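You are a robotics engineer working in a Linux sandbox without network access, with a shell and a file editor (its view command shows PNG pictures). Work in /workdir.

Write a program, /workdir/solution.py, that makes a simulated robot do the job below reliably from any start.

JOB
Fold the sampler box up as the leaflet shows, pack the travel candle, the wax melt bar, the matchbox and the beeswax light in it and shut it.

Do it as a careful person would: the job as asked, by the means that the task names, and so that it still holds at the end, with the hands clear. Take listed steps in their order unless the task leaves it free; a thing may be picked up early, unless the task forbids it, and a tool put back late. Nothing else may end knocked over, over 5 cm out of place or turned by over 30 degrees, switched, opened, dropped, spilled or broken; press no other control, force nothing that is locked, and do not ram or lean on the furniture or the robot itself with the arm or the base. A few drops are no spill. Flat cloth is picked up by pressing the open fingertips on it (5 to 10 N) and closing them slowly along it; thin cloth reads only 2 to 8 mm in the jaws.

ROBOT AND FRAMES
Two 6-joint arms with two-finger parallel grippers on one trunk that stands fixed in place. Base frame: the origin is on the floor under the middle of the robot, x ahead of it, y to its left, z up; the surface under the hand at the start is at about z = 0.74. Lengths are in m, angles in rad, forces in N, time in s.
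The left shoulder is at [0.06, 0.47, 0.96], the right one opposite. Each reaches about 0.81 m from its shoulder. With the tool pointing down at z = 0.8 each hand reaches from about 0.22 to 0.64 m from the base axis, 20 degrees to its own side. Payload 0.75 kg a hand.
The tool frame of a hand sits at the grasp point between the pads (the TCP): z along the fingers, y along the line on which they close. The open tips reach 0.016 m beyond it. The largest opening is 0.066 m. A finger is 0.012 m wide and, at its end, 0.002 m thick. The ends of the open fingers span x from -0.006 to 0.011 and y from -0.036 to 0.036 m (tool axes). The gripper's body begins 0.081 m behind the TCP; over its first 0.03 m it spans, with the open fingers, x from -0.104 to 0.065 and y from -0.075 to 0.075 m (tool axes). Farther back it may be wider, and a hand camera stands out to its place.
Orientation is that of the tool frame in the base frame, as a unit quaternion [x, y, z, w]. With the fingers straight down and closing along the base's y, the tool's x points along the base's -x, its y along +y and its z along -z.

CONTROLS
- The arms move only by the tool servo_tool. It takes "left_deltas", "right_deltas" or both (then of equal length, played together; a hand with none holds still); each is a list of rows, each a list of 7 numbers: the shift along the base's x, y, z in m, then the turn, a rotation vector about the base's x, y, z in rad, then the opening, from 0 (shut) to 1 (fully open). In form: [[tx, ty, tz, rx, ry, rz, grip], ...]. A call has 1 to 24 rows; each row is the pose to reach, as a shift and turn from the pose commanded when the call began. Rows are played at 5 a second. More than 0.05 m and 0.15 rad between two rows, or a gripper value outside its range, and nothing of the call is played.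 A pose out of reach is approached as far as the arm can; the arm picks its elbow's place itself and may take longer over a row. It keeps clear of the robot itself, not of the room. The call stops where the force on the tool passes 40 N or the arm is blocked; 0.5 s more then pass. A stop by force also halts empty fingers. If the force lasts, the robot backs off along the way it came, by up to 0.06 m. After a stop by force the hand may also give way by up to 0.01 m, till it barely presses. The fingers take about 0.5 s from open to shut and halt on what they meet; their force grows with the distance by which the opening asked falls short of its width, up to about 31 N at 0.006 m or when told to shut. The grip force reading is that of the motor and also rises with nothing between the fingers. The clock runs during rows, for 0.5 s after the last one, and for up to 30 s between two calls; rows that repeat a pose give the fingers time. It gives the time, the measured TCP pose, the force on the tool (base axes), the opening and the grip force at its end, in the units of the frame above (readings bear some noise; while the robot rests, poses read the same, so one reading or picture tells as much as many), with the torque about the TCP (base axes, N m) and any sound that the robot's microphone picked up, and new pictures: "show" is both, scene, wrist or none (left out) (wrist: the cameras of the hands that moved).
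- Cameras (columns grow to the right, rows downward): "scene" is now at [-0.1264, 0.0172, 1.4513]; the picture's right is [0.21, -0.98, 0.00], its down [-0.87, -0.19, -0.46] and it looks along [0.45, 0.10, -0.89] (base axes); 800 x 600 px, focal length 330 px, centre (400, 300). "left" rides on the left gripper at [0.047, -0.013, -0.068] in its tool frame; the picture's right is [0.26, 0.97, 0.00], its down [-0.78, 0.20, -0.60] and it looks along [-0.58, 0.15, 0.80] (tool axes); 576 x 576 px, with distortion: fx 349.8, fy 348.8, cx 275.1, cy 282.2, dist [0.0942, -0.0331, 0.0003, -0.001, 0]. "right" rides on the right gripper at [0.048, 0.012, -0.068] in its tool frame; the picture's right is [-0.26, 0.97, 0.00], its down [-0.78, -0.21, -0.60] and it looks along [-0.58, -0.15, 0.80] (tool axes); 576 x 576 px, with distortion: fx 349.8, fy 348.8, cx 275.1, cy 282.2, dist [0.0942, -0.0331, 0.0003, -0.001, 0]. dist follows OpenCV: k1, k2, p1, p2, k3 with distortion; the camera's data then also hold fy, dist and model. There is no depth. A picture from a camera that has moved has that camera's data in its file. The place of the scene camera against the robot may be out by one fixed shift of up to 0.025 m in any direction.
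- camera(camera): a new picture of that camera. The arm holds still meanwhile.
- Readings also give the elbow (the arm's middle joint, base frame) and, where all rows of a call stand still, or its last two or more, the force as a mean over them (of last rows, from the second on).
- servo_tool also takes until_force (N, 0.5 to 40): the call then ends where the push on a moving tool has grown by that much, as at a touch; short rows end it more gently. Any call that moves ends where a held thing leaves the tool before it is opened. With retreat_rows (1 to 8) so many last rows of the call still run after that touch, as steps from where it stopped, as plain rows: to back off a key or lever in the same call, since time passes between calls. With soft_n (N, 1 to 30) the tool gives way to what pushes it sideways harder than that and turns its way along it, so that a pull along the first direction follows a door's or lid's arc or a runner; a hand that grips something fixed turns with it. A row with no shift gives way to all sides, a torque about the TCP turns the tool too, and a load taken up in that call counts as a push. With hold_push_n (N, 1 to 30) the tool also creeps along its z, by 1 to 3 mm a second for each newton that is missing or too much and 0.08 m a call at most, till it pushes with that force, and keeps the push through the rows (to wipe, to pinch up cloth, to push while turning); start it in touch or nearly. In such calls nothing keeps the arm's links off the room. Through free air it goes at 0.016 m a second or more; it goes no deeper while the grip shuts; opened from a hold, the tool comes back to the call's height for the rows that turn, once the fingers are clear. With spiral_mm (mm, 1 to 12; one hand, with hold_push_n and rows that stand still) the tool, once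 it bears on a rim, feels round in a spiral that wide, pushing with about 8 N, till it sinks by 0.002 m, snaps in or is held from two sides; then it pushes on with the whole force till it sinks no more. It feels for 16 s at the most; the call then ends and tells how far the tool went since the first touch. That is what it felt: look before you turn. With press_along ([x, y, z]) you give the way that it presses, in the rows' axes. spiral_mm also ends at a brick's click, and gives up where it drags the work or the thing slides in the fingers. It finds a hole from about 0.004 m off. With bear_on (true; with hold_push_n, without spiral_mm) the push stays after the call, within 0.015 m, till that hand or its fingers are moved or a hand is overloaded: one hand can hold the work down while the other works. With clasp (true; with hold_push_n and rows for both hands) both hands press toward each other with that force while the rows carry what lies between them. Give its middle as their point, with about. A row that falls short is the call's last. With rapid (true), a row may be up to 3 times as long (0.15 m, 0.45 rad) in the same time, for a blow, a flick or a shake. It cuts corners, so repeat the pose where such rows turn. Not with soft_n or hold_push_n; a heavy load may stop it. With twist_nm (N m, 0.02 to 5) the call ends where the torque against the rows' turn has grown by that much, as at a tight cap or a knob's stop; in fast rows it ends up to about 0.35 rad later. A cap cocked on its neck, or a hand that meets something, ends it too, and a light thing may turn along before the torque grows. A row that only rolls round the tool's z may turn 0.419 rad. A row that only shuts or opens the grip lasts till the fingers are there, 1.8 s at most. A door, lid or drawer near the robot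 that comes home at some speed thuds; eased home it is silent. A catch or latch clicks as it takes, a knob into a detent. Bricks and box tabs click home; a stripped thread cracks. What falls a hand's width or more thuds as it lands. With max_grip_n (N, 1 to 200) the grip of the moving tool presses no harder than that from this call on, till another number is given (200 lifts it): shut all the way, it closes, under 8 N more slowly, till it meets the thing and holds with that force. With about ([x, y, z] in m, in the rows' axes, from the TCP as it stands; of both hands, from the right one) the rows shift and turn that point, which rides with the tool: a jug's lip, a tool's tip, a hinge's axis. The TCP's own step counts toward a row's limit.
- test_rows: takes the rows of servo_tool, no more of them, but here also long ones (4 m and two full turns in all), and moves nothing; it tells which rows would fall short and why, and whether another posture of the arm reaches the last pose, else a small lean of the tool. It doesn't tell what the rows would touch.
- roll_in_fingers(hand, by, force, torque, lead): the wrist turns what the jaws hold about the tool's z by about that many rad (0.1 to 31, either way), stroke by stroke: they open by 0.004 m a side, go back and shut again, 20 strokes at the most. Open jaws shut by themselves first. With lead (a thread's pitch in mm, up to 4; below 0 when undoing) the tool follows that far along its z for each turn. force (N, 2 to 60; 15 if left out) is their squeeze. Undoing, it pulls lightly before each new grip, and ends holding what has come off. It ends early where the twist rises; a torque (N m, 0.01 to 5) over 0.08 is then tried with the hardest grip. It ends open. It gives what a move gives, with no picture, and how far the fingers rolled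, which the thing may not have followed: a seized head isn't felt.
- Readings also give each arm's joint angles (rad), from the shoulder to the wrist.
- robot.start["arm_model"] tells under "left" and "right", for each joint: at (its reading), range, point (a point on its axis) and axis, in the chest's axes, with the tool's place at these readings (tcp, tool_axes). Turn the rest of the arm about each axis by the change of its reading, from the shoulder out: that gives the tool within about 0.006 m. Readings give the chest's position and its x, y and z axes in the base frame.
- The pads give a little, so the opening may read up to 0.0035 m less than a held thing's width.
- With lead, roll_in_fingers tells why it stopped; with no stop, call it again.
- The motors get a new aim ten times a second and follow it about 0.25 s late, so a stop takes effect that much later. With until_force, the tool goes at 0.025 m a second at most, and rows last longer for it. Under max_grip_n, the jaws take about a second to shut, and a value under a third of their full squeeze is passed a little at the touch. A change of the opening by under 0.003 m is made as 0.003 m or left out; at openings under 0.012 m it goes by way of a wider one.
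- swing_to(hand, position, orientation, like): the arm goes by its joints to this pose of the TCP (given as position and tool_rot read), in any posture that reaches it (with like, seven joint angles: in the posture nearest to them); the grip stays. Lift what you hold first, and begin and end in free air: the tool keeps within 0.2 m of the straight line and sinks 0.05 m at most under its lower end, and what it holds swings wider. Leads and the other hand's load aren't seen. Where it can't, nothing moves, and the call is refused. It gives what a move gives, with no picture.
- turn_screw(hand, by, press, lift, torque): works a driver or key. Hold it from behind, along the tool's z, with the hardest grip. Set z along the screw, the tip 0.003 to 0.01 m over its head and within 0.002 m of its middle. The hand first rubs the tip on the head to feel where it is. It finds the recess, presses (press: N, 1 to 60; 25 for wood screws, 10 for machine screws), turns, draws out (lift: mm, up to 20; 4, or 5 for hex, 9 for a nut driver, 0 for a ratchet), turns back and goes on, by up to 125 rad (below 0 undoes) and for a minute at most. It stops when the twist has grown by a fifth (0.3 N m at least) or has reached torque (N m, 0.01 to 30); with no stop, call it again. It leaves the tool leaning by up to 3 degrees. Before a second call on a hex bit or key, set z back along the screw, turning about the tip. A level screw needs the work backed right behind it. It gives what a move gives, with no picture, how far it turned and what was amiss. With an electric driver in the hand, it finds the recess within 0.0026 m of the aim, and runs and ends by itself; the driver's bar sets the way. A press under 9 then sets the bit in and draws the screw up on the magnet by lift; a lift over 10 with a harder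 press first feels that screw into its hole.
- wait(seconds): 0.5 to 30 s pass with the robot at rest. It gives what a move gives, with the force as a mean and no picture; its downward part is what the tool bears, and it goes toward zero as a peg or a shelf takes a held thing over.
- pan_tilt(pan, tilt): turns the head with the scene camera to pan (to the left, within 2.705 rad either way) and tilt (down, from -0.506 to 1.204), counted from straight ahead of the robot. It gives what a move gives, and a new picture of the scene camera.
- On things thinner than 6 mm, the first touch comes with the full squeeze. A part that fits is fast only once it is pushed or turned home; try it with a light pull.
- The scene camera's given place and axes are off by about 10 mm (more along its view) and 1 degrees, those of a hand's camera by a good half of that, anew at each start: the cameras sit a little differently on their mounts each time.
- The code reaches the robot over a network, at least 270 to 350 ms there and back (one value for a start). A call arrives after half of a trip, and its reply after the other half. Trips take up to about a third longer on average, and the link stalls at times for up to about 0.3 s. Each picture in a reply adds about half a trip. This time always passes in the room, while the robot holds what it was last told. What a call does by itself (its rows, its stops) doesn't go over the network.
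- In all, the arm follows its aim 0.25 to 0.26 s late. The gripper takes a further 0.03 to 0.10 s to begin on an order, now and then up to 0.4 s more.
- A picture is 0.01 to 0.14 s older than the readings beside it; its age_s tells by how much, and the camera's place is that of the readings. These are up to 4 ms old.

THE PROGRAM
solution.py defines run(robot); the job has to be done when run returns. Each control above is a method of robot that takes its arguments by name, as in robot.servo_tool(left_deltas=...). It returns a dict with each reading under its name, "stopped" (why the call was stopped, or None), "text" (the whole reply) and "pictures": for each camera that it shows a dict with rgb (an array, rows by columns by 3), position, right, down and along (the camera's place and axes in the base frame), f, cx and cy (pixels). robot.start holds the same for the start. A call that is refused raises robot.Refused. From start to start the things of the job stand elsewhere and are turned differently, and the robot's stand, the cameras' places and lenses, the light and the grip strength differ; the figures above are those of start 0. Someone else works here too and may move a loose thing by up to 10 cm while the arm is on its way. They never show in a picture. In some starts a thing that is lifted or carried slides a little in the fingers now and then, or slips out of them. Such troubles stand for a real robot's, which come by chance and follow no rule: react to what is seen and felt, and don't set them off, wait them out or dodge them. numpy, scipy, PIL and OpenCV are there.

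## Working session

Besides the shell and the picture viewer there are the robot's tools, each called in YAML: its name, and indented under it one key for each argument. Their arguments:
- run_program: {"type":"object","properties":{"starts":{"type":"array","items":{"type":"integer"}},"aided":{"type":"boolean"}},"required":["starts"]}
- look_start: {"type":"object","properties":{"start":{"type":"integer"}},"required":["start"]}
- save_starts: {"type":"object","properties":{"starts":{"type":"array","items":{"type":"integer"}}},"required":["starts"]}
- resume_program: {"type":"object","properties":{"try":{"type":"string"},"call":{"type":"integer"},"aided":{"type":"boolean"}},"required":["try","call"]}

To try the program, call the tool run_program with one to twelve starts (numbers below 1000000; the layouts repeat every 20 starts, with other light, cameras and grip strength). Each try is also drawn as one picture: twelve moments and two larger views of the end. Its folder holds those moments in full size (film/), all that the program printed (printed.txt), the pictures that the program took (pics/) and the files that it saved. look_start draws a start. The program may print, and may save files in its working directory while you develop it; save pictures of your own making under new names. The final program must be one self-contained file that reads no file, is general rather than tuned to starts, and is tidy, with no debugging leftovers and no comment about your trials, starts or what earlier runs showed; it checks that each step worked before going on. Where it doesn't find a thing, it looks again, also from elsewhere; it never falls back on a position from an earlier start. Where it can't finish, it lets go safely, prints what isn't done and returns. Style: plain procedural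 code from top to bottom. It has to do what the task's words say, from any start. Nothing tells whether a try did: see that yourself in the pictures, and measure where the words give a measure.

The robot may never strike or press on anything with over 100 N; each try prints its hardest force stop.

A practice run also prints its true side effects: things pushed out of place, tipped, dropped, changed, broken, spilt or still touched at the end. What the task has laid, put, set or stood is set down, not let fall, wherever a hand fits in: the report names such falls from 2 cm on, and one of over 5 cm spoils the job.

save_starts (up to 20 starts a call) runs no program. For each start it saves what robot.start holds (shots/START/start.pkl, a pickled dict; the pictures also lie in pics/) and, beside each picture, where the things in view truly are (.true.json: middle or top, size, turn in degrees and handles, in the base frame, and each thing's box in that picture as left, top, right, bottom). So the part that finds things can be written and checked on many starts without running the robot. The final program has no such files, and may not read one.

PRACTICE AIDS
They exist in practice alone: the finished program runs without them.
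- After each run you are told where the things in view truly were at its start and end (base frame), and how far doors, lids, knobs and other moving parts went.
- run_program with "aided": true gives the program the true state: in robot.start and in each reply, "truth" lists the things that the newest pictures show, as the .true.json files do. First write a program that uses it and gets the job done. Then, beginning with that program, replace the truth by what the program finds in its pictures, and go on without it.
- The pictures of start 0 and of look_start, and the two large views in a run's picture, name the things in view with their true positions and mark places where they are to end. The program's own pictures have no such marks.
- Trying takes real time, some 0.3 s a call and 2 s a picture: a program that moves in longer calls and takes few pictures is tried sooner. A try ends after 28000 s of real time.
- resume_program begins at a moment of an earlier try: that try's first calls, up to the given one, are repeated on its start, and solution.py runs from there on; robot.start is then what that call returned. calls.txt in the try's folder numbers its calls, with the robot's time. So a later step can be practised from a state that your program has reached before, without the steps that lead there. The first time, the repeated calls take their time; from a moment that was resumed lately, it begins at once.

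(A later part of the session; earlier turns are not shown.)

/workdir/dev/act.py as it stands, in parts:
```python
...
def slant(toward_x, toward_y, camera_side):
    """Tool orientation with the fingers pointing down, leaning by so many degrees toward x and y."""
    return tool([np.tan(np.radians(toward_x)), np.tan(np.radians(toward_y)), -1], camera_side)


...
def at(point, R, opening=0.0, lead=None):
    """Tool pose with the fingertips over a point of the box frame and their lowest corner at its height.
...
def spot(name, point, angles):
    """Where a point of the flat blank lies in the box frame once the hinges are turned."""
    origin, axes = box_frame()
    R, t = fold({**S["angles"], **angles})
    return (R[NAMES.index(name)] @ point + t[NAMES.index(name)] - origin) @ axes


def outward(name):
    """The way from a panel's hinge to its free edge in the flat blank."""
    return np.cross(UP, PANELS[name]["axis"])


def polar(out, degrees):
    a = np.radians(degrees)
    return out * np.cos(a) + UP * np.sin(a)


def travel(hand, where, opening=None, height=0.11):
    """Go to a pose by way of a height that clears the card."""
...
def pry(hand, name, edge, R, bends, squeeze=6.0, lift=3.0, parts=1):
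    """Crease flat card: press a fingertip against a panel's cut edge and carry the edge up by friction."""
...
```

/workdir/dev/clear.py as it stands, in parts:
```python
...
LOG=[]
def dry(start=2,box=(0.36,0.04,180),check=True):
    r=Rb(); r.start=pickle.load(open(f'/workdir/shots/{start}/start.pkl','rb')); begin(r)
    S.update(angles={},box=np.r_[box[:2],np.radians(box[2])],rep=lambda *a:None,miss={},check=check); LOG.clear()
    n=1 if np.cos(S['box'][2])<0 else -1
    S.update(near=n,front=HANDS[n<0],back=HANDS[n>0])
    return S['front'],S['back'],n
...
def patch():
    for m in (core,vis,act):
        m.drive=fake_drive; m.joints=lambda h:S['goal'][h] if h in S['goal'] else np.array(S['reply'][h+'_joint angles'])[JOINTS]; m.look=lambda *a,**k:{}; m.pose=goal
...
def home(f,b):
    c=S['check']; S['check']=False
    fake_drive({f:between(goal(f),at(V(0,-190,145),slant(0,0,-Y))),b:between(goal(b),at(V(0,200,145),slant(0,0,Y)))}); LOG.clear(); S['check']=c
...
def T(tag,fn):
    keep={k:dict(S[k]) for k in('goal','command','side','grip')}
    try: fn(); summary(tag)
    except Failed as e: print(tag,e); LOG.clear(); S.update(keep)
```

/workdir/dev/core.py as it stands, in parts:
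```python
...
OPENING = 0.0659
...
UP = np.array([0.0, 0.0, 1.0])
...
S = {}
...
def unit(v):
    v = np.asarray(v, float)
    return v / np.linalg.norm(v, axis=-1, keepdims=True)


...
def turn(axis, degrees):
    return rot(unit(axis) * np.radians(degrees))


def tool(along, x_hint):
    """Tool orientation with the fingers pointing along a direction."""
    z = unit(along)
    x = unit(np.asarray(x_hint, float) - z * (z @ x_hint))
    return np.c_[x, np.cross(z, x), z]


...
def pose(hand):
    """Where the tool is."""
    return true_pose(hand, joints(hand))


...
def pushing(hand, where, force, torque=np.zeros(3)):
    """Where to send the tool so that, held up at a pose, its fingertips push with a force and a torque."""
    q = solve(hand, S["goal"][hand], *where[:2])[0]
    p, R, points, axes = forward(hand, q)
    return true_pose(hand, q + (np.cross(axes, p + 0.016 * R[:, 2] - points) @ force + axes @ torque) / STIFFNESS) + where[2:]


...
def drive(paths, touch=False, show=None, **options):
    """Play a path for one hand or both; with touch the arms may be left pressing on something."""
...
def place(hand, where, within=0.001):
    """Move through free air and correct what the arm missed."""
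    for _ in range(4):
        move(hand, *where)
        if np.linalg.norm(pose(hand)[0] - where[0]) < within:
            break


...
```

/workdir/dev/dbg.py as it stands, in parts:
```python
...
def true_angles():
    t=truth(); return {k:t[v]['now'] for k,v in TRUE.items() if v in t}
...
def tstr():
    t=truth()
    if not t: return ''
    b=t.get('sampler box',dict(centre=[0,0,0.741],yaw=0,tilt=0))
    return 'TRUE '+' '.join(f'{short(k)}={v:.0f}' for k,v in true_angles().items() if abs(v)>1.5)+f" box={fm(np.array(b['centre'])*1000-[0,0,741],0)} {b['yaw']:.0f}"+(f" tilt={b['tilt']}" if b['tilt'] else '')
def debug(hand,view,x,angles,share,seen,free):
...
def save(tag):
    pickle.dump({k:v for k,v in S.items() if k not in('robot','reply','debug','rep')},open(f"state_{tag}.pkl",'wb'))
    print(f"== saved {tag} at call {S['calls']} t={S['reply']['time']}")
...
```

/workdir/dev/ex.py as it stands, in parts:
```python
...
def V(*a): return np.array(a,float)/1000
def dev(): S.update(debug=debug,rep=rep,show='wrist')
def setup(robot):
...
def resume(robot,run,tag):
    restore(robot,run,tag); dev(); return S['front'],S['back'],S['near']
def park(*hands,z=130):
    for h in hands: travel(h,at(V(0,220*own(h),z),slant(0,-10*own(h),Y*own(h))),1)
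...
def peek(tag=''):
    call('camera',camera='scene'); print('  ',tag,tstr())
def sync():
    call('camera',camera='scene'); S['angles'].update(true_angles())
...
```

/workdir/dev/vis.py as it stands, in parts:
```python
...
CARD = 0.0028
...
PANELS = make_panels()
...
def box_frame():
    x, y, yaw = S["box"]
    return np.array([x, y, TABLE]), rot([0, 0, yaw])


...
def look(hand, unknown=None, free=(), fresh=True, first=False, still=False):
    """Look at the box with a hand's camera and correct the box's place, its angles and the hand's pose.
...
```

resume_program:
  try: "036_start2"
  call: 318
  aided: true

```text
start 2: the program ran to its end; ended at 610 s after 18 calls; force stops 0; side effects: sampler is still touched; sampler roll is still touched; sampler inner is still touched; picture: runs/039_start2/film.png
truly, at the start (base frame, m): sampler box middle [0.409, 0.002, 0.741], turned -174.0 degrees; travel candle middle [0.472, -0.392, 0.75], turned -117.0 degrees; sampler box inside top [0.409, 0.0, 0.743], turned -174.0 degrees; wax melt bar middle [0.298, -0.356, 0.749], turned -61.0 degrees; matchbox middle [0.671, -0.171, 0.748], turned 128.0 degrees; beeswax light middle [0.515, 0.232, 0.749], turned 166.0 degrees; sampler box right side middle [0.299, -0.009, 0.741], turned to 0.0 degrees (shut 90.0, open 0.0); sampler box front wall middle [0.398, 0.108, 0.741], turned to -0.0 degrees (shut 90.0, open 0.0); sampler box right front ear middle [0.288, 0.098, 0.741], turned to -0.0 degrees (shut 90.0, open 0.0); sampler box right lid wing middle [0.33, -0.218, 0.741], turned to 0.0 degrees (shut 90.0, open 0.0); sampler box wall top middle [0.396, 0.135, 0.741], turned to -0.0 degrees (shut 90.0, open 0.0); sampler box lid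 middle [0.43, -0.204, 0.741], turned to 0.0 degrees (shut 90.0, open 0.0); sampler box inner wall middle [0.393, 0.163, 0.741], turned to 0.0 degrees (shut 90.0, open 0.0); sampler box right back ear middle [0.31, -0.114, 0.741], turned to 0.0 degrees (shut 90.0, open 0.0); sampler box back wall middle [0.42, -0.104, 0.741], turned to -0.0 degrees (shut 90.0, open 0.0); sampler box lid flap middle [0.44, -0.3, 0.741], turned to 0.0 degrees (shut 90.0, open 0.0)
truly, at the end (base frame, m): sampler box middle [0.384, -0.006, 0.741], turned 178.0 degrees; travel candle middle [0.472, -0.392, 0.75], turned -117.0 degrees; sampler box inside top [0.384, -0.008, 0.743], turned 178.0 degrees; wax melt bar middle [0.365, -0.427, 0.749], turned -88.0 degrees; matchbox middle [0.671, -0.171, 0.748], turned 128.0 degrees; beeswax light middle [0.419, 0.42, 0.749], turned 166.0 degrees; sampler box wall top middle [0.385, 0.048, 0.784], turned to 70.7 degrees (shut 90.0, open 0.0); sampler box front wall middle [0.386, 0.063, 0.763], turned to 119.2 degrees (shut 90.0, open 0.0); sampler box inner wall middle [0.385, 0.021, 0.778], turned to 1.9 degrees (shut 90.0, open 0.0); sampler box back wall middle [0.381, -0.113, 0.741], turned to 0.2 degrees (shut 90.0, open 0.0); sampler box left back ear middle [0.463, -0.095, 0.777], turned to 73.3 degrees (shut 90.0, open 0.0); sampler box left front ear middle [0.479, 0.042, 0.767], turned to 158.0 degrees (shut 90.0, open 0.0); sampler box right back ear middle [0.3, -0.089, 0.777], turned to 75.3 degrees (shut 90.0, open 0.0); sampler box right front ear middle [0.292, 0.047, 0.767], turned to 159.0 degrees (shut 90.0, open 0.0); sampler box left side middle [0.486, -0.009, 0.761], turned to 51.0 degrees (shut 90.0, open 0.0);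 sampler box right side middle [0.282, -0.003, 0.761], turned to 51.1 degrees (shut 90.0, open 0.0)
truly, parts that move: sampler box right side turns from 90 (shut) to 0 (open) degrees: 0 at the start, 0 to 74.7 on the way, 51.1 at the end; sampler box front wall turns from 90 (shut) to 0 (open) degrees: -0 at the start, -0 to 119.2 on the way, 119.2 at the end; sampler box right front ear turns from 90 (shut) to 0 (open) degrees: -0 at the start, -0 to 159 on the way, 159 at the end; sampler box right lid wing turns from 90 (shut) to 0 (open) degrees: 0 at the start, 0 to 0 on the way, 0 at the end; sampler box wall top turns from 90 (shut) to 0 (open) degrees: -0 at the start, -0 to 70.7 on the way, 70.7 at the end; sampler box lid turns from 90 (shut) to 0 (open) degrees: 0 at the start, 0 to 0 on the way, 0 at the end; sampler box inner wall turns from 90 (shut) to 0 (open) degrees: 0 at the start, -0.1 to 5.5 on the way, 1.9 at the end; sampler box right back ear turns from 90 (shut) to 0 (open) degrees: 0 at the start, 0 to 75.3 on the way, 75.3 at the end
#323 pried l tip=(9.2 -128.5 58.3) miss=(-2.0 -0.5 1.7) F=(2 -2 -5) w=66.0  TRUE front=29 top=9 inner=2 side+=75 fear+=75 bear+=75 side-=75 fear-=75 bear-=73 box=(383 -4 0) 179
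#324 pried l tip=(9.7 -110.1 70.4) miss=(-1.9 -1.7 -0.6) F=(4 -6 0) w=66.0  TRUE front=39 top=12 inner=4 side+=75 fear+=75 bear+=75 side-=75 fear-=75 bear-=73 box=(383 -4 0) 179
#325 pried l tip=(7.1 -93.0 69.9) miss=(-1.7 -3.9 -0.8) F=(4 -7 1) w=66.0  TRUE front=49 top=13 inner=4 side+=75 fear+=75 bear+=75 side-=75 fear-=75 bear-=73 box=(383 -4 0) 179
#326 pried l tip=(2.5 -70.9 58.6) miss=(-4.5 -4.0 -1.5) F=(5 -9 2) w=66.0  TRUE front=66 top=9 side+=72 fear+=81 bear+=75 side-=72 fear-=81 bear-=73 box=(383 -4 0) 179
   pried TRUE front=31 top=8 side+=72 fear+=75 bear+=75 side-=72 fear-=75 bear-=73 box=(383 -4 0) 179
== saved c at call 330 t=593.5
#332 roll (35, 85) l tip=(-0.7 -128.5 53.1) miss=(-2.6 -1.7 -2.3) F=(4 -4 3) w=45.6  TRUE front=65 top=15 inner=6 side+=71 fear+=80 bear+=75 side-=71 fear-=80 bear-=73 box=(383 -5 0) 179
#333 roll (50, 100) l tip=(-1.5 -102.5 52.5) miss=(-3.2 -0.7 -0.1) F=(5 -6 4) w=40.5  TRUE front=86 top=12 inner=3 side+=71 fear+=88 bear+=75 side-=71 fear-=88 bear-=73 box=(383 -5 0) 179
#334 roll (70, 110) l tip=(-2.9 -82.3 46.6) miss=(-3.7 -2.2 3.8) F=(7 -10 8) w=37.1  TRUE front=105 top=15 inner=2 side+=70 fear+=148 bear+=75 side-=68 fear-=145 bear-=73 box=(383 -5 0) 179
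#335 roll (85, 125) l tip=(-5.4 -70.0 39.3) miss=(-5.1 0.7 12.5) F=(10 -15 18) w=37.1  TRUE front=110 top=67 inner=2 side+=63 fear+=157 bear+=75 side-=63 fear-=157 bear-=73 box=(384 -6 0) 178
#336 roll (90, 140) l tip=(-5.4 -62.8 35.5) miss=(-4.1 8.6 17.2) F=(7 -6 15) w=34.3  TRUE front=118 top=71 inner=2 side+=53 fear+=159 bear+=75 side-=53 fear-=158 bear-=73 box=(384 -6 0) 178
== saved d at call 336 t=609.2
== saved z at call 336 t=609.2
```

```bash
cd /workdir; cat > solution.py <<'E'
import sys; sys.path.insert(0,'/workdir/dev')
from ex import *
@guarded
def run(robot):
    f,b,n=resume(robot,'037','z'); S['quiet']=('in',); sync()
    S['shift'][f][2]-=0.0007
    pry(f,'inner',V(0,-185.8,0),slant(0,8,X*n),{"front":6,'top':55,'inner':40},8,2.5,parts=5); park(f); sync(); peek('pried'); 
    save('c')
E
```

```text
(no output)
```

resume_program:
  try: "037_start2"
  call: 361
  aided: true

```text
start 2: the program ran to its end; ended at 642 s after 14 calls; force stops 0; side effects: sampler is still touched; picture: runs/040_start2/film.png
truly, at the start (base frame, m): sampler box middle [0.409, 0.002, 0.741], turned -174.0 degrees; travel candle middle [0.472, -0.392, 0.75], turned -117.0 degrees; sampler box inside top [0.409, 0.0, 0.743], turned -174.0 degrees; wax melt bar middle [0.298, -0.356, 0.749], turned -61.0 degrees; matchbox middle [0.671, -0.171, 0.748], turned 128.0 degrees; beeswax light middle [0.515, 0.232, 0.749], turned 166.0 degrees; sampler box right side middle [0.299, -0.009, 0.741], turned to 0.0 degrees (shut 90.0, open 0.0); sampler box front wall middle [0.398, 0.108, 0.741], turned to -0.0 degrees (shut 90.0, open 0.0); sampler box right front ear middle [0.288, 0.098, 0.741], turned to -0.0 degrees (shut 90.0, open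 0.0); sampler box right lid wing middle [0.33, -0.218, 0.741], turned to 0.0 degrees (shut 90.0, open 0.0); sampler box wall top middle [0.396, 0.135, 0.741], turned to -0.0 degrees (shut 90.0, open 0.0); sampler box lid middle [0.43, -0.204, 0.741], turned to 0.0 degrees (shut 90.0, open 0.0); sampler box inner wall middle [0.393, 0.163, 0.741], turned to 0.0 degrees (shut 90.0, open 0.0); sampler box right back ear middle [0.31, -0.114, 0.741], turned to 0.0 degrees (shut 90.0, open 0.0); sampler box back wall middle [0.42, -0.104, 0.741], turned to -0.0 degrees (shut 90.0, open 0.0); sampler box lid flap middle [0.44, -0.3, 0.741], turned to 0.0 degrees (shut 90.0, open 0.0)
truly, at the end (base frame, m): sampler box middle [0.381, -0.006, 0.741], turned 180.0 degrees; travel candle middle [0.472, -0.392, 0.75], turned -117.0 degrees; sampler box inside top [0.381, -0.007, 0.743], turned 180.0 degrees; wax melt bar middle [0.365, -0.427, 0.749], turned -88.0 degrees; matchbox middle [0.671, -0.171, 0.748], turned 128.0 degrees; beeswax light middle [0.419, 0.42, 0.749], turned 166.0 degrees; sampler box back wall middle [0.381, -0.112, 0.742], turned to 0.3 degrees (shut 90.0, open 0.0); sampler box left back ear middle [0.448, -0.092, 0.772], turned to 73.3 degrees (shut 90.0, open 0.0); sampler box right back ear middle [0.314, -0.091, 0.772], turned to 75.3 degrees (shut 90.0, open 0.0); sampler box left side middle [0.474, -0.006, 0.765], turned to 75.1 degrees (shut 90.0, open 0.0); sampler box right side middle [0.288, -0.005, 0.765], turned to 74.9 degrees (shut 90.0, open 0.0); sampler box inner wall middle [0.382, 0.148, 0.775], turned to 15.4 degrees (shut 90.0, open 0.0); sampler box left front ear middle [0.447, 0.08, 0.772], turned to 75.0 degrees (shut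 90.0, open 0.0); sampler box right front ear middle [0.316, 0.08, 0.773], turned to 75.1 degrees (shut 90.0, open 0.0); sampler box front wall middle [0.382, 0.099, 0.75], turned to 19.2 degrees (shut 90.0, open 0.0); sampler box wall top middle [0.382, 0.126, 0.759], turned to 3.2 degrees (shut 90.0, open 0.0)
truly, parts that move: sampler box right side turns from 90 (shut) to 0 (open) degrees: 0 at the start, 0 to 74.9 on the way, 74.9 at the end; sampler box front wall turns from 90 (shut) to 0 (open) degrees: -0 at the start, -0 to 46.7 on the way, 19.2 at the end; sampler box right front ear turns from 90 (shut) to 0 (open) degrees: -0 at the start, -0 to 75.2 on the way, 75.1 at the end; sampler box right lid wing turns from 90 (shut) to 0 (open) degrees: 0 at the start, 0 to 0 on the way, 0 at the end; sampler box wall top turns from 90 (shut) to 0 (open) degrees: -0 at the start, -0.3 to 15.5 on the way, 3.2 at the end; sampler box lid turns from 90 (shut) to 0 (open) degrees: 0 at the start, -0.1 to 0 on the way, -0.1 at the end; sampler box inner wall turns from 90 (shut) to 0 (open) degrees: 0 at the start, -0.1 to 34.5 on the way, 15.4 at the end; sampler box right back ear turns from 90 (shut) to 0 (open) degrees: 0 at the start, 0 to 75.7 on the way, 75.3 at the end
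#367 pried l tip=(7.4 -150.3 8.7) miss=(-7.8 -22.4 -8.4) F=(-1 -20 -4) w=66.0  TRUE front=2 side+=75 fear+=75 bear+=75 side-=75 fear-=75 bear-=73 box=(382 -6 0) 180
#368 pried l tip=(9.5 -130.8 36.1) miss=(-6.5 -8.6 3.4) F=(-1 -4 -3) w=66.0  TRUE front=5 top=13 inner=33 side+=75 fear+=75 bear+=75 side-=75 fear-=75 bear-=73 box=(382 -6 0) 180
#369 pried l tip=(11.9 -117.3 49.4) miss=(-6.3 -5.1 1.3) F=(-1 -6 -3) w=66.0  TRUE front=16 top=16 inner=34 side+=75 fear+=75 bear+=75 side-=75 fear-=75 bear-=73 box=(382 -6 0) 180
#370 pried l tip=(16.2 -104.4 52.4) miss=(-2.2 -5.4 -1.2) F=(6 -9 2) w=66.0  TRUE front=28 top=14 inner=33 side+=75 fear+=75 bear+=75 side-=75 fear-=75 bear-=73 box=(381 -5 0) 180
#371 pried l tip=(10.7 -89.6 53.8) miss=(-2.2 -5.2 0.0) F=(7 -9 2) w=66.0  TRUE front=47 top=10 inner=24 side+=75 fear+=75 bear+=75 side-=75 fear-=75 bear-=73 box=(381 -5 0) 180
   pried TRUE front=19 top=3 inner=15 side+=75 fear+=75 bear+=75 side-=75 fear-=75 bear-=73 box=(381 -6 0) 180
== saved c at call 375 t=641.1
== saved z at call 375 t=641.1
```

```bash
cd /workdir; cat >> dev/act.py <<'E'


def lever(hand, name, edge, camera_side, tilt, end, squeeze=8.0, force=12.0, parts=1, reach=0.062):
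    """Crease with one hand: one fingertip holds the card down while the other squeezes the panel's edge and rises."""
    out, axis = outward(name), PANELS[name]["axis"]
    rim = spot(name, edge, {})
    fulcrum = rim * [1, 1, 0] - reach * out + CARD * UP
    upright = tool(polar(unit(camera_side), -90 - tilt), camera_side)
    origin, axes = box_frame()

    def grip(lean_by, width, opening, above=0.0):
        R = turn(axis, lean_by) @ upright
        way = np.sign(R[:, 1] @ out) * R[:, 1]
        foot = R @ [0.003 + 0.005 * np.sign(-tilt), 0, 0.016] - way * (width / 2 + 0.001)
        return origin + axes @ (fulcrum + above * UP - foot), axes @ R, opening

    def load(lean_by, width, share=1.0):
        where = grip(lean_by, width, 0 if width < OPENING else 1)
        arm = origin + axes @ fulcrum - where[0] - 0.016 * where[1][:, 2]
        return pushing(hand, where, -share * force * UP, np.cross(arm, -share * force * UP))

    level = -1.8 if rim[2] < 0.003 else 0.0
    travel(hand, grip(level, OPENING, 1, 0.02)[:2], 1, 0.07)
    place(hand, grip(level, OPENING, 1, 0.004)[:2])
    drive({hand: [load(level, OPENING, 0), load(level, OPENING), load(level, OPENING)]}, touch=True)

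    def report(tag):
        p, R = pose(hand); w = S["reply"][hand + "_width"]; way = np.sign(R[:, 1] @ axes @ out) * R[:, 1]
        tips = [(p + R @ [0.003 + 0.005 * np.sign(-tilt), 0, 0.016] + s * way * w / 2 - origin) @ axes - fulcrum * [1, 1, 0] for s in (-1, 1)]
        S["note"](tag, "fulcrum/tip", *[np.round([1000 * t @ out, 1000 * t[2]], 1) for t in tips], f"w={w*1000:.1f} G={S['reply'][hand+'_finger_force']:.0f}")
    report("down")
    drive({hand: [load(level, reach)] * 4}, touch=True, max_grip_n=squeeze)
    report("squeezed")
    width = S["reply"][hand + "_width"]
    for part in np.array_split(level + (end - level) * np.linspace(0, 1, 11)[1:] ** 1.3, parts):
        drive({hand: [load(angle, width - 0.004 * (angle / 35) ** 2) for angle in part]}, touch=True, show=S.get("show"))
        report("lifted")
    drive({hand: [load(end, OPENING)] * 2 + [grip(end, OPENING, 1), grip(end - 5, OPENING, 1, 0.01), grip(end - 15, OPENING, 1, 0.03)]}, max_grip_n=200)
E
python3 - <<'E'
s=open('/workdir/dev/ex.py').read()
s=s.replace("def dev(): S.update(debug=debug,rep=rep,show='wrist')","def note(tag,*a):\n    if tag not in S.get('quiet',()): print(f\"#{S['calls']} {tag}\",*a,tstr() if tag not in('down','squeezed') else '')\ndef dev(): S.update(debug=debug,rep=rep,note=note,show='wrist')")
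open('/workdir/dev/ex.py','w').write(s)
s=open('/workdir/dev/dbg.py').read()
s=s.replace("('robot','reply','debug','rep')","('robot','reply','debug','rep','note')")
s=s.replace("if abs(v)>1.5)","if abs(v)>1.5 and (k not in S.get('shown',{}) or abs(S['shown'][k]-v)>1.5))+(S.setdefault('shown',{}).update(true_angles()) or '')")
open('/workdir/dev/dbg.py','w').write(s)
s=open('/workdir/dev/clear.py').read()
s=s.replace("rep=lambda *a:None,","rep=lambda *a:None,note=lambda *a:None,")
open('/workdir/dev/clear.py','w').write(s)
E
python3 - <<'E'
import sys; sys.path.insert(0,'/workdir/dev')
import clear; from clear import *
clear.patch(); from act import *; import act
f,b,n=dry(2,(0.385,-0.003,180)); home(f,b)
for s in (1,-1):
  for t in (0,10,18):
    T(f'side {s} {t}',lambda:lever(f,('side',s),V(136*s,-30,0),-Y,t,35))
park(f)
S['angles']={('side',n):74,('side',-n):74,**{(e+' ear',s):75 for e in('front','back') for s in(1,-1)}}
for c in (X,-X): T('inner',lambda:lever(f,'inner',V(0,-185.8,0),c,0,35)); park(f); LOG.clear()
for c in (X,-X): T('flap',lambda:lever(b,'flap',V(0,324.9,0),c,0,35)); park(b); LOG.clear()
for s in(1,-1): T('wing',lambda:lever(b,('wing',s),V(123.3*s,222,0),Y,0,35))
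E
```

```text
side 1 0 | railx l=193
side 1 10 | railx l=193 table l=35(rail)
side 1 18 | railx l=193 table l=29(rail)
side -1 0 the left hand cannot reach [0.464 0.025 0.81 ]
side -1 10 the left hand cannot reach [0.493 0.032 0.761]
side -1 18 | pitch l=18 reach l=29 table l=26(rail)
inner | card l=14(('front ear', 1))
inner | card l=10(('front ear', -1))
flap | 
flap | 
wing | railx r=206
wing | pitch r=23
```

```bash
cd /workdir; sed -i 's/np.sign(-tilt)/np.sign(tilt)/g' dev/act.py; cat > solution.py <<'E'
import sys; sys.path.insert(0,'/workdir/dev')
from ex import *
@guarded
def run(robot):
    f,b,n=resume(robot,'035','a'); S['quiet']=('in',); sync()
    look(f)
    lever(f,'inner',V(0,-185.8,0),X*n,0,35,parts=2); park(f); sync(); peek('inner'); 
    travel(b,at(V(0,300,110),slant(0,0,Y)),1); look(b)
    lever(b,('wing',n),V(123.3*n,222,0),Y,0,35,parts=2)
    travel(b,at(V(0,300,110),slant(0,0,Y)),1); look(b,{('wing',n):(0,50)})
    lever(b,('wing',-n),V(-123.3*n,222,0),Y,0,35,parts=2)
    travel(b,at(V(0,300,110),slant(0,0,Y)),1); look(b,{('wing',-n):(0,50)})
    lever(b,'flap',V(0,324.9,0),X*n,0,35,parts=2); park(b); peek('flap'); save('a')
E
```

```text
(no output)
```

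resume_program:
  try: "035_start2"
  call: 286
  aided: true

```text
start 2: the program ran to its end; ended at 604 s after 50 calls; force stops 0; side effects: none; picture: runs/041_start2/film.png
truly, at the start (base frame, m): sampler box middle [0.409, 0.002, 0.741], turned -174.0 degrees; travel candle middle [0.472, -0.392, 0.75], turned -117.0 degrees; sampler box inside top [0.409, 0.0, 0.743], turned -174.0 degrees; wax melt bar middle [0.298, -0.356, 0.749], turned -61.0 degrees; matchbox middle [0.671, -0.171, 0.748], turned 128.0 degrees; beeswax light middle [0.515, 0.232, 0.749], turned 166.0 degrees; sampler box right side middle [0.299, -0.009, 0.741], turned to 0.0 degrees (shut 90.0, open 0.0); sampler box front wall middle [0.398, 0.108, 0.741], turned to -0.0 degrees (shut 90.0, open 0.0); sampler box right front ear middle [0.288, 0.098, 0.741], turned to -0.0 degrees (shut 90.0, open 0.0); sampler box right lid wing middle [0.33, -0.218, 0.741], turned to 0.0 degrees (shut 90.0, open 0.0); sampler box wall top middle [0.396, 0.135, 0.741], turned to -0.0 degrees (shut 90.0, open 0.0); sampler box lid middle [0.43, -0.204, 0.741], turned to 0.0 degrees (shut 90.0, open 0.0); sampler box inner wall middle [0.393, 0.163, 0.741], turned to 0.0 degrees (shut 90.0, open 0.0); sampler box right back ear middle [0.31, -0.114, 0.741], turned to 0.0 degrees (shut 90.0, open 0.0); sampler box back wall middle [0.42, -0.104, 0.741], turned to -0.0 degrees (shut 90.0, open 0.0); sampler box lid flap middle [0.44, -0.3, 0.741], turned to 0.0 degrees (shut 90.0, open 0.0)
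truly, at the end (base frame, m): sampler box middle [0.381, -0.019, 0.742], turned 178.0 degrees; travel candle middle [0.472, -0.392, 0.75], turned -117.0 degrees; sampler box inside top [0.381, -0.021, 0.743], turned 178.0 degrees; wax melt bar middle [0.365, -0.427, 0.749], turned -88.0 degrees; matchbox middle [0.671, -0.171, 0.748], turned 128.0 degrees; beeswax light middle [0.419, 0.42, 0.749], turned 166.0 degrees; sampler box lid middle [0.373, -0.226, 0.741], turned to 0.2 degrees (shut 90.0, open 0.0); sampler box inner wall middle [0.388, 0.142, 0.746], turned to 3.7 degrees (shut 90.0, open 0.0); sampler box lid flap middle [0.369, -0.322, 0.742], turned to 0.6 degrees (shut 90.0, open 0.0); sampler box left lid wing middle [0.474, -0.233, 0.742], turned to 0.3 degrees (shut 90.0, open 0.0); sampler box right lid wing middle [0.272, -0.225, 0.742], turned to 1.0 degrees (shut 90.0, open 0.0); sampler box wall top middle [0.387, 0.115, 0.742], turned to 6.5 degrees (shut 90.0, open 0.0); sampler box back wall middle [0.377, -0.125, 0.742], turned to -0.2 degrees (shut 90.0, open 0.0); sampler box left back ear middle [0.445, -0.107, 0.772], turned to 74.2 degrees (shut 90.0, open 0.0); sampler box right back ear middle [0.311, -0.101, 0.772], turned to 75.1 degrees (shut 90.0, open 0.0); sampler box front wall middle [0.386, 0.087, 0.742], turned to -0.1 degrees (shut 90.0, open 0.0)
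truly, parts that move: sampler box right side turns from 90 (shut) to 0 (open) degrees: 0 at the start, 0 to 75 on the way, 74.9 at the end; sampler box front wall turns from 90 (shut) to 0 (open) degrees: -0 at the start, -1.1 to -0 on the way, -0.1 at the end; sampler box right front ear turns from 90 (shut) to 0 (open) degrees: -0 at the start, -0 to 75.4 on the way, 74.6 at the end; sampler box right lid wing turns from 90 (shut) to 0 (open) degrees: 0 at the start, 0 to 1 on the way, 1 at the end; sampler box wall top turns from 90 (shut) to 0 (open) degrees: -0 at the start, -0.3 to 25.3 on the way, 6.5 at the end; sampler box lid turns from 90 (shut) to 0 (open) degrees: 0 at the start, 0 to 0.2 on the way, 0.2 at the end; sampler box inner wall turns from 90 (shut) to 0 (open) degrees: 0 at the start, 0 to 18.8 on the way, 3.7 at the end; sampler box right back ear turns from 90 (shut) to 0 (open) degrees: 0 at the start, 0 to 75.9 on the way, 75.1 at the end
#288 look l 0.90 rot=(-0.2 -0.4 0.3) d=(-2.0 1.5 0.3)  TRUE bear+=76 bear-=75 box=(384 -2 1) 179
#294 down fulcrum/tip [1.  3.6] [67.   1.9] w=66.0 G=0 
#295 squeezed fulcrum/tip [1.6 3.6] [61.8  2.3] w=60.2 G=8 
#296 lifted fulcrum/tip [2.1 4.7] [59.8 18. ] w=59.2 G=6 TRUE top=10 inner=9 fear+=75 side-=75 fear-=75 box=(383 -1 1) 179
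#297 lifted fulcrum/tip [1.3 6.1] [48.4 38.3] w=57.1 G=7 TRUE top=25 inner=19 side+=75 box=(383 -1 1) 179
   inner TRUE top=6 inner=4 box=(383 -19 1) 179
#303 look r 0.92 rot=(-0.3 -0.3 -0.9) d=(-3.3 17.3 0.6)  TRUE  box=(383 -19 1) 179
#306 down fulcrum/tip [1.4 4.2] [67.4  2. ] w=66.0 G=0 
#307 squeezed fulcrum/tip [2.2 4. ] [63.1  2.4] w=60.9 G=7 
#308 lifted fulcrum/tip [4.8 4.1] [47.1 13.9] w=43.5 G=0 TRUE  box=(381 -19 1) 179
#309 lifted fulcrum/tip [20.1  8.6] [29.7 15.1] w=11.6 G=0 TRUE  box=(374 -21 1) 178
#312 look r 0.92 rot=(0.1 -0.0 0.9) d=(5.4 -3.2 -0.3) wing+=1[26, 26] TRUE  box=(383 -16 1) 178
#318 down fulcrum/tip [1.5 3.5] [67.4  1.6] w=66.0 G=0 
#319 squeezed fulcrum/tip [2.6 3.7] [61.8  2.6] w=59.2 G=8 
#320 lifted fulcrum/tip [6.9 4.6] [44.1 13. ] w=38.1 G=0 TRUE  box=(387 -17 1) 179
#321 lifted fulcrum/tip [13.5  4.9] [13.5  4.9] w=0.0 G=20 TRUE  box=(387 -20 1) 179
#324 look r 0.91 rot=(-0.0 -0.0 0.7) d=(4.9 -0.3 -0.1) wing-=0[33, 33] TRUE  box=(381 -15 1) 178
#330 down fulcrum/tip [-0.   3.5] [66.   1.7] w=66.0 G=1 
#331 squeezed fulcrum/tip [1.2 3.6] [62.4  2.2] w=61.2 G=8 
#332 lifted fulcrum/tip [5.2 4.4] [48.3 14.3] w=44.2 G=0 TRUE  box=(379 -21 1) 178
#333 lifted fulcrum/tip [17.3  7.8] [27.2 14.5] w=11.9 G=0 TRUE  box=(376 -32 1) 177
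   flap TRUE  box=(381 -19 1) 178
== saved a at call 336 t=603.8
== saved z at call 336 t=603.8
```

```bash
cd /workdir; python3 - <<'E'
s=open('/workdir/dev/act.py').read()
s=s.replace("parts=1, reach=0.062):","parts=1, reach=0.062, level=-2.8):")
s=s.replace("    level = -1.8 if rim[2] < 0.003 else 0.0\n","")
s=s.replace("drive({hand: [load(end, OPENING)] * 2 + [grip(end, OPENING, 1), grip(end - 5, OPENING, 1, 0.01), grip(end - 15, OPENING, 1, 0.03)]}, max_grip_n=200)",
"drive({hand: [grip(end, width, 0)] + [grip(end, width, 1, 0.004)] * 2 + [grip(end - 5, OPENING, 1, 0.012), grip(end - 15, OPENING, 1, 0.03)]}, max_grip_n=200)")
open('/workdir/dev/act.py','w').write(s)
E
cat > solution.py <<'E'
import sys; sys.path.insert(0,'/workdir/dev')
from ex import *
@guarded
def run(robot):
    f,b,n=resume(robot,'041','a'); S['quiet']=('in',); sync()
    travel(b,at(V(0,300,110),slant(0,0,Y)),1); look(b)
    lever(b,('wing',n),V(123.3*n,222,0),Y,0,35,8,12,parts=2,level=-3.2)
    travel(b,at(V(0,300,110),slant(0,0,Y)),1); look(b,{('wing',n):(0,50)})
    lever(b,('wing',-n),V(-123.3*n,222,0),Y,0,35,14,17,parts=2,level=-3.2)
    travel(b,at(V(0,300,110),slant(0,0,Y)),1); look(b,{('wing',-n):(0,50)})
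    lever(b,'flap',V(0,324.9,0),X*n,0,35,14,17,parts=2,level=-4.5); park(b); peek('flap'); save('a')
E
```

```text
(no output)
```

resume_program:
  try: "041_start2"
  call: 336
  aided: true

```text
start 2: the program ran to its end; ended at 673 s after 35 calls; force stops 0; side effects: none; picture: runs/042_start2/film.png
truly, at the start (base frame, m): sampler box middle [0.409, 0.002, 0.741], turned -174.0 degrees; travel candle middle [0.472, -0.392, 0.75], turned -117.0 degrees; sampler box inside top [0.409, 0.0, 0.743], turned -174.0 degrees; wax melt bar middle [0.298, -0.356, 0.749], turned -61.0 degrees; matchbox middle [0.671, -0.171, 0.748], turned 128.0 degrees; beeswax light middle [0.515, 0.232, 0.749], turned 166.0 degrees; sampler box right side middle [0.299, -0.009, 0.741], turned to 0.0 degrees (shut 90.0, open 0.0); sampler box front wall middle [0.398, 0.108, 0.741], turned to -0.0 degrees (shut 90.0, open 0.0); sampler box right front ear middle [0.288, 0.098, 0.741], turned to -0.0 degrees (shut 90.0, open 0.0); sampler box right lid wing middle [0.33, -0.218, 0.741], turned to 0.0 degrees (shut 90.0, open 0.0); sampler box wall top middle [0.396, 0.135, 0.741], turned to -0.0 degrees (shut 90.0, open 0.0); sampler box lid middle [0.43, -0.204, 0.741], turned to 0.0 degrees (shut 90.0, open 0.0); sampler box inner wall middle [0.393, 0.163, 0.741], turned to 0.0 degrees (shut 90.0, open 0.0); sampler box right back ear middle [0.31, -0.114, 0.741], turned to 0.0 degrees (shut 90.0, open 0.0); sampler box back wall middle [0.42, -0.104, 0.741], turned to -0.0 degrees (shut 90.0, open 0.0); sampler box lid flap middle [0.44, -0.3, 0.741], turned to 0.0 degrees (shut 90.0, open 0.0)
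truly, at the end (base frame, m): sampler box middle [0.37, -0.01, 0.742], turned 170.0 degrees; travel candle middle [0.472, -0.392, 0.75], turned -117.0 degrees; sampler box inside top [0.37, -0.012, 0.743], turned 170.0 degrees; wax melt bar middle [0.365, -0.427, 0.749], turned -88.0 degrees; matchbox middle [0.671, -0.171, 0.748], turned 128.0 degrees; beeswax light middle [0.419, 0.42, 0.749], turned 166.0 degrees; sampler box lid middle [0.334, -0.214, 0.741], turned to 0.1 degrees (shut 90.0, open 0.0); sampler box lid flap middle [0.317, -0.308, 0.747], turned to 14.7 degrees (shut 90.0, open 0.0); sampler box inner wall middle [0.399, 0.149, 0.747], turned to 3.7 degrees (shut 90.0, open 0.0); sampler box left lid wing middle [0.432, -0.235, 0.743], turned to 3.7 degrees (shut 90.0, open 0.0); sampler box wall top middle [0.394, 0.122, 0.742], turned to 6.5 degrees (shut 90.0, open 0.0); sampler box right lid wing middle [0.234, -0.199, 0.742], turned to 0.3 degrees (shut 90.0, open 0.0); sampler box back wall middle [0.352, -0.114, 0.742], turned to -0.1 degrees (shut 90.0, open 0.0); sampler box right front ear middle [0.321, 0.086, 0.773], turned to 74.5 degrees (shut 90.0, open 0.0); sampler box left back ear middle [0.421, -0.106, 0.772], turned to 74.0 degrees (shut 90.0, open 0.0); sampler box right back ear middle [0.289, -0.082, 0.772], turned to 75.0 degrees (shut 90.0, open 0.0)
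truly, parts that move: sampler box right side turns from 90 (shut) to 0 (open) degrees: 0 at the start, 0 to 74.9 on the way, 74.9 at the end; sampler box front wall turns from 90 (shut) to 0 (open) degrees: -0 at the start, -1.1 to -0 on the way, -0 at the end; sampler box right front ear turns from 90 (shut) to 0 (open) degrees: -0 at the start, -0 to 75.2 on the way, 74.5 at the end; sampler box right lid wing turns from 90 (shut) to 0 (open) degrees: 0 at the start, 0 to 1 on the way, 0.3 at the end; sampler box wall top turns from 90 (shut) to 0 (open) degrees: -0 at the start, -0.3 to 25.3 on the way, 6.5 at the end; sampler box lid turns from 90 (shut) to 0 (open) degrees: 0 at the start, 0 to 0.2 on the way, 0.1 at the end; sampler box inner wall turns from 90 (shut) to 0 (open) degrees: 0 at the start, 0 to 18.8 on the way, 3.7 at the end; sampler box right back ear turns from 90 (shut) to 0 (open) degrees: 0 at the start, 0 to 75.7 on the way, 75 at the end
#339 look r 0.92 rot=(0.2 -0.0 0.1) d=(0.8 2.9 -0.7)  TRUE  box=(381 -19 1) 178
#342 down fulcrum/tip [0.7 3.1] [65.5  0.2] w=64.9 G=0 
#343 squeezed fulcrum/tip [2.9 2.6] [64.3  0.2] w=61.5 G=8 
#344 lifted fulcrum/tip [5.9 2.8] [51.3 13.3] w=46.6 G=0 TRUE  box=(378 -19 1) 177
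#345 lifted fulcrum/tip [17.3  9.4] [26.9 16.1] w=11.6 G=0 TRUE  box=(373 -21 1) 176
#348 look r 0.91 rot=(-0.0 -0.0 1.7) d=(16.6 2.5 0.0) wing+=1[25, 27] TRUE  box=(373 -21 1) 176
#354 down fulcrum/tip [2.2 2.3] [66.8 -0.3] w=64.6 G=0 
#355 squeezed fulcrum/tip [9.2 2.8] [57.5  1. ] w=48.3 G=6 
#356 lifted fulcrum/tip [5.9 3.7] [43.1 11.7] w=38.1 G=13 TRUE wing-=16 box=(368 -20 1) 173
#357 lifted fulcrum/tip [10.3  4. ] [10.3  4. ] w=0.0 G=12 TRUE wing-=3 box=(369 -22 1) 174
#360 look r 0.88 rot=(-0.0 -0.1 3.8) d=(28.5 -3.6 -0.1) wing-=3[36, 36] TRUE  box=(364 -17 1) 172
#365 down fulcrum/tip [2.1 4.5] [66.2 -0.6] w=64.3 G=0 
#366 squeezed fulcrum/tip [14.9  2.8] [63.8 -0.2] w=49.0 G=10 
#367 lifted fulcrum/tip [8.  3.3] [54.3 12.9] w=47.3 G=12 TRUE flap=19 box=(370 -14 1) 171
#368 lifted fulcrum/tip [17.7  6.2] [17.7  6.2] w=0.0 G=12 TRUE flap=15 box=(370 -11 1) 170
   flap TRUE  box=(370 -10 1) 170
== saved a at call 371 t=671.8
== saved z at call 371 t=671.8
```

```bash
cd /workdir; python3 - <<'E'
s=open('/workdir/dev/act.py').read()
s=s.replace("""        report("lifted")
""","""        report("lifted"); width = S["reply"][hand + "_width"]
""")
s=s.replace("load(angle, width - 0.004 * (angle / 35) ** 2) for","load(angle, width - 0.002) for")
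s=s.replace("drive({hand: [grip(end, width, 0)] + [grip(end, width, 1, 0.004)] * 2 + [grip(end - 5, OPENING, 1, 0.012), grip(end - 15, OPENING, 1, 0.03)]}, max_grip_n=200)",
"""drive({hand: [load(end, width)[:2] + (width / OPENING,)] + [load(end, w)[:2] + (w / OPENING,) for w in np.linspace(width, OPENING, 5)[1:]]
           + [grip(end, OPENING, 1), grip(end - 5, OPENING, 1, 0.012), grip(end - 15, OPENING, 1, 0.06)]}, max_grip_n=200)""")
open('/workdir/dev/act.py','w').write(s)
E
cat > solution.py <<'E'
import sys; sys.path.insert(0,'/workdir/dev')
from ex import *
@guarded
def run(robot):
    f,b,n=resume(robot,'041','a'); S['quiet']=('in','down'); sync()
    for k in range(4):
        look(f,free=['top','inner']); sync()
        rim=spot('inner',V(0,-185.8,0),{})
        if S['angles']['top']+S['angles']['inner']>60: break
        lever(f,'inner',V(0,-185.8,0),X*n,0,35,8,14,parts=3,level=0,reach=min(0.062,-0.114-rim[1])); park(f); sync(); peek('inner'); 
    save('a')
E
```

```text
(no output)
```

resume_program:
  try: "041_start2"
  call: 336
  aided: true

```text
start 2: the program ran to its end; ended at 677 s after 41 calls; force stops 2, the hardest at 40 N; side effects: sampler front is still touched; sampler inner is still touched; picture: runs/043_start2/film.png
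truly, at the start (base frame, m): sampler box middle [0.409, 0.002, 0.741], turned -174.0 degrees; travel candle middle [0.472, -0.392, 0.75], turned -117.0 degrees; sampler box inside top [0.409, 0.0, 0.743], turned -174.0 degrees; wax melt bar middle [0.298, -0.356, 0.749], turned -61.0 degrees; matchbox middle [0.671, -0.171, 0.748], turned 128.0 degrees; beeswax light middle [0.515, 0.232, 0.749], turned 166.0 degrees; sampler box right side middle [0.299, -0.009, 0.741], turned to 0.0 degrees (shut 90.0, open 0.0); sampler box front wall middle [0.398, 0.108, 0.741], turned to -0.0 degrees (shut 90.0, open 0.0); sampler box right front ear middle [0.288, 0.098, 0.741], turned to -0.0 degrees (shut 90.0, open 0.0); sampler box right lid wing middle [0.33, -0.218, 0.741], turned to 0.0 degrees (shut 90.0, open 0.0); sampler box wall top middle [0.396, 0.135, 0.741], turned to -0.0 degrees (shut 90.0, open 0.0); sampler box lid middle [0.43, -0.204, 0.741], turned to 0.0 degrees (shut 90.0, open 0.0); sampler box inner wall middle [0.393, 0.163, 0.741], turned to 0.0 degrees (shut 90.0, open 0.0); sampler box right back ear middle [0.31, -0.114, 0.741], turned to 0.0 degrees (shut 90.0, open 0.0); sampler box back wall middle [0.42, -0.104, 0.741], turned to -0.0 degrees (shut 90.0, open 0.0); sampler box lid flap middle [0.44, -0.3, 0.741], turned to 0.0 degrees (shut 90.0, open 0.0)
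truly, at the end (base frame, m): sampler box middle [0.381, -0.049, 0.742], turned 178.0 degrees; travel candle middle [0.472, -0.392, 0.75], turned -117.0 degrees; sampler box inside top [0.381, -0.051, 0.743], turned 178.0 degrees; wax melt bar middle [0.365, -0.427, 0.749], turned -88.0 degrees; matchbox middle [0.671, -0.171, 0.748], turned 128.0 degrees; beeswax light middle [0.419, 0.42, 0.749], turned 166.0 degrees; sampler box inner wall middle [0.386, 0.094, 0.768], turned to 50.9 degrees (shut 90.0, open 0.0); sampler box wall top middle [0.385, 0.085, 0.743], turned to 24.5 degrees (shut 90.0, open 0.0); sampler box front wall middle [0.385, 0.057, 0.741], turned to -0.1 degrees (shut 90.0, open 0.0); sampler box left front ear middle [0.45, 0.035, 0.772], turned to 73.9 degrees (shut 90.0, open 0.0); sampler box right front ear middle [0.318, 0.039, 0.773], turned to 73.9 degrees (shut 90.0, open 0.0); sampler box lid middle [0.375, -0.256, 0.741], turned to 0.0 degrees (shut 90.0, open 0.0); sampler box left side middle [0.474, -0.052, 0.765], turned to 75.1 degrees (shut 90.0, open 0.0); sampler box right side middle [0.288, -0.046, 0.765], turned to 74.9 degrees (shut 90.0, open 0.0); sampler box back wall middle [0.378, -0.155, 0.742], turned to -0.0 degrees (shut 90.0, open 0.0); sampler box right back ear middle [0.311, -0.133, 0.772], turned to 74.3 degrees (shut 90.0, open 0.0)
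truly, parts that move: sampler box right side turns from 90 (shut) to 0 (open) degrees: 0 at the start, 0 to 74.9 on the way, 74.9 at the end; sampler box front wall turns from 90 (shut) to 0 (open) degrees: -0 at the start, -1.1 to 0.8 on the way, -0.1 at the end; sampler box right front ear turns from 90 (shut) to 0 (open) degrees: -0 at the start, -0 to 74.6 on the way, 73.9 at the end; sampler box right lid wing turns from 90 (shut) to 0 (open) degrees: 0 at the start, 0 to 1 on the way, 0.9 at the end; sampler box wall top turns from 90 (shut) to 0 (open) degrees: -0 at the start, -0 to 26.4 on the way, 24.5 at the end; sampler box lid turns from 90 (shut) to 0 (open) degrees: 0 at the start, 0 to 0.2 on the way, 0 at the end; sampler box inner wall turns from 90 (shut) to 0 (open) degrees: 0 at the start, 0 to 50.9 on the way, 50.9 at the end; sampler box right back ear turns from 90 (shut) to 0 (open) degrees: 0 at the start, 0 to 75.1 on the way, 74.3 at the end
#338 look l 0.89 rot=(0.1 0.0 0.4) d=(-2.2 2.0 0.0) top=5[1, 2] inner=6[81, 82] TRUE  box=(381 -19 1) 178
#345 squeezed fulcrum/tip [2.4 3.6] [60.2  4.1] w=57.8 G=7 
#346 lifted fulcrum/tip [2.3 4.1] [58.4 14.8] w=57.1 G=6 TRUE top=13 inner=9 box=(381 -19 1) 178
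#347 lifted fulcrum/tip [2.1 5.3] [54.3 26. ] w=56.1 G=6 TRUE top=20 inner=15 box=(381 -19 1) 178
#348 lifted fulcrum/tip [1.3 5.9] [46.7 36.4] w=54.7 G=6 TRUE top=26 inner=24 box=(382 -19 1) 178
stopped: stopped in row 2 (left hand): the force on the tool passed its limit at 40 N (the readings are from after the stop); the commanded pose is now the measured one
   inner TRUE top=8 inner=9 box=(382 -36 1) 178
#353 look l 0.88 rot=(-0.2 0.1 -0.5) d=(1.2 17.0 -1.0) top=7[1, 2] inner=11[77, 80] TRUE  box=(382 -36 1) 178
#359 squeezed fulcrum/tip [3.3 2.8] [59.4  3.2] w=56.1 G=8 
#360 lifted fulcrum/tip [3.6 3.7] [57.6 14.3] w=55.1 G=6 TRUE top=13 inner=17 box=(382 -35 0) 178
#361 lifted fulcrum/tip [3.2 4.3] [53.5 24.3] w=54.1 G=6 TRUE top=19 inner=25 box=(382 -35 0) 178
#362 lifted fulcrum/tip [1.5 5.3] [44.7 34.3] w=52.0 G=7 TRUE top=24 inner=34 box=(383 -37 0) 178
stopped: stopped in row 2 (left hand): the force on the tool passed its limit at 40 N (the readings are from after the stop); the commanded pose is now the measured one
   inner TRUE top=10 inner=19 box=(381 -51 0) 178
#367 look l 0.86 rot=(0.2 0.1 0.1) d=(0.7 13.4 1.4) top=12[1, 2] inner=16[60, 73] TRUE  box=(381 -51 0) 178
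#375 squeezed fulcrum/tip [1.2 4.1] [58.   4.4] w=56.8 G=8 
#376 lifted fulcrum/tip [1.5 4.8] [55.  14.9] w=54.4 G=5 TRUE top=14 inner=30 box=(381 -49 0) 178
#377 lifted fulcrum/tip [1.6 5.8] [42.5 21.8] w=43.9 G=4 TRUE top=24 inner=48 box=(381 -49 0) 178
ERR Failed('the left hand cannot reach [0.376 0.083 0.745]') ['run:10', 'lever:248', 'drive:195', 'schedule:179', 'plan:167']
== saved z at call 377 t=676.4
```

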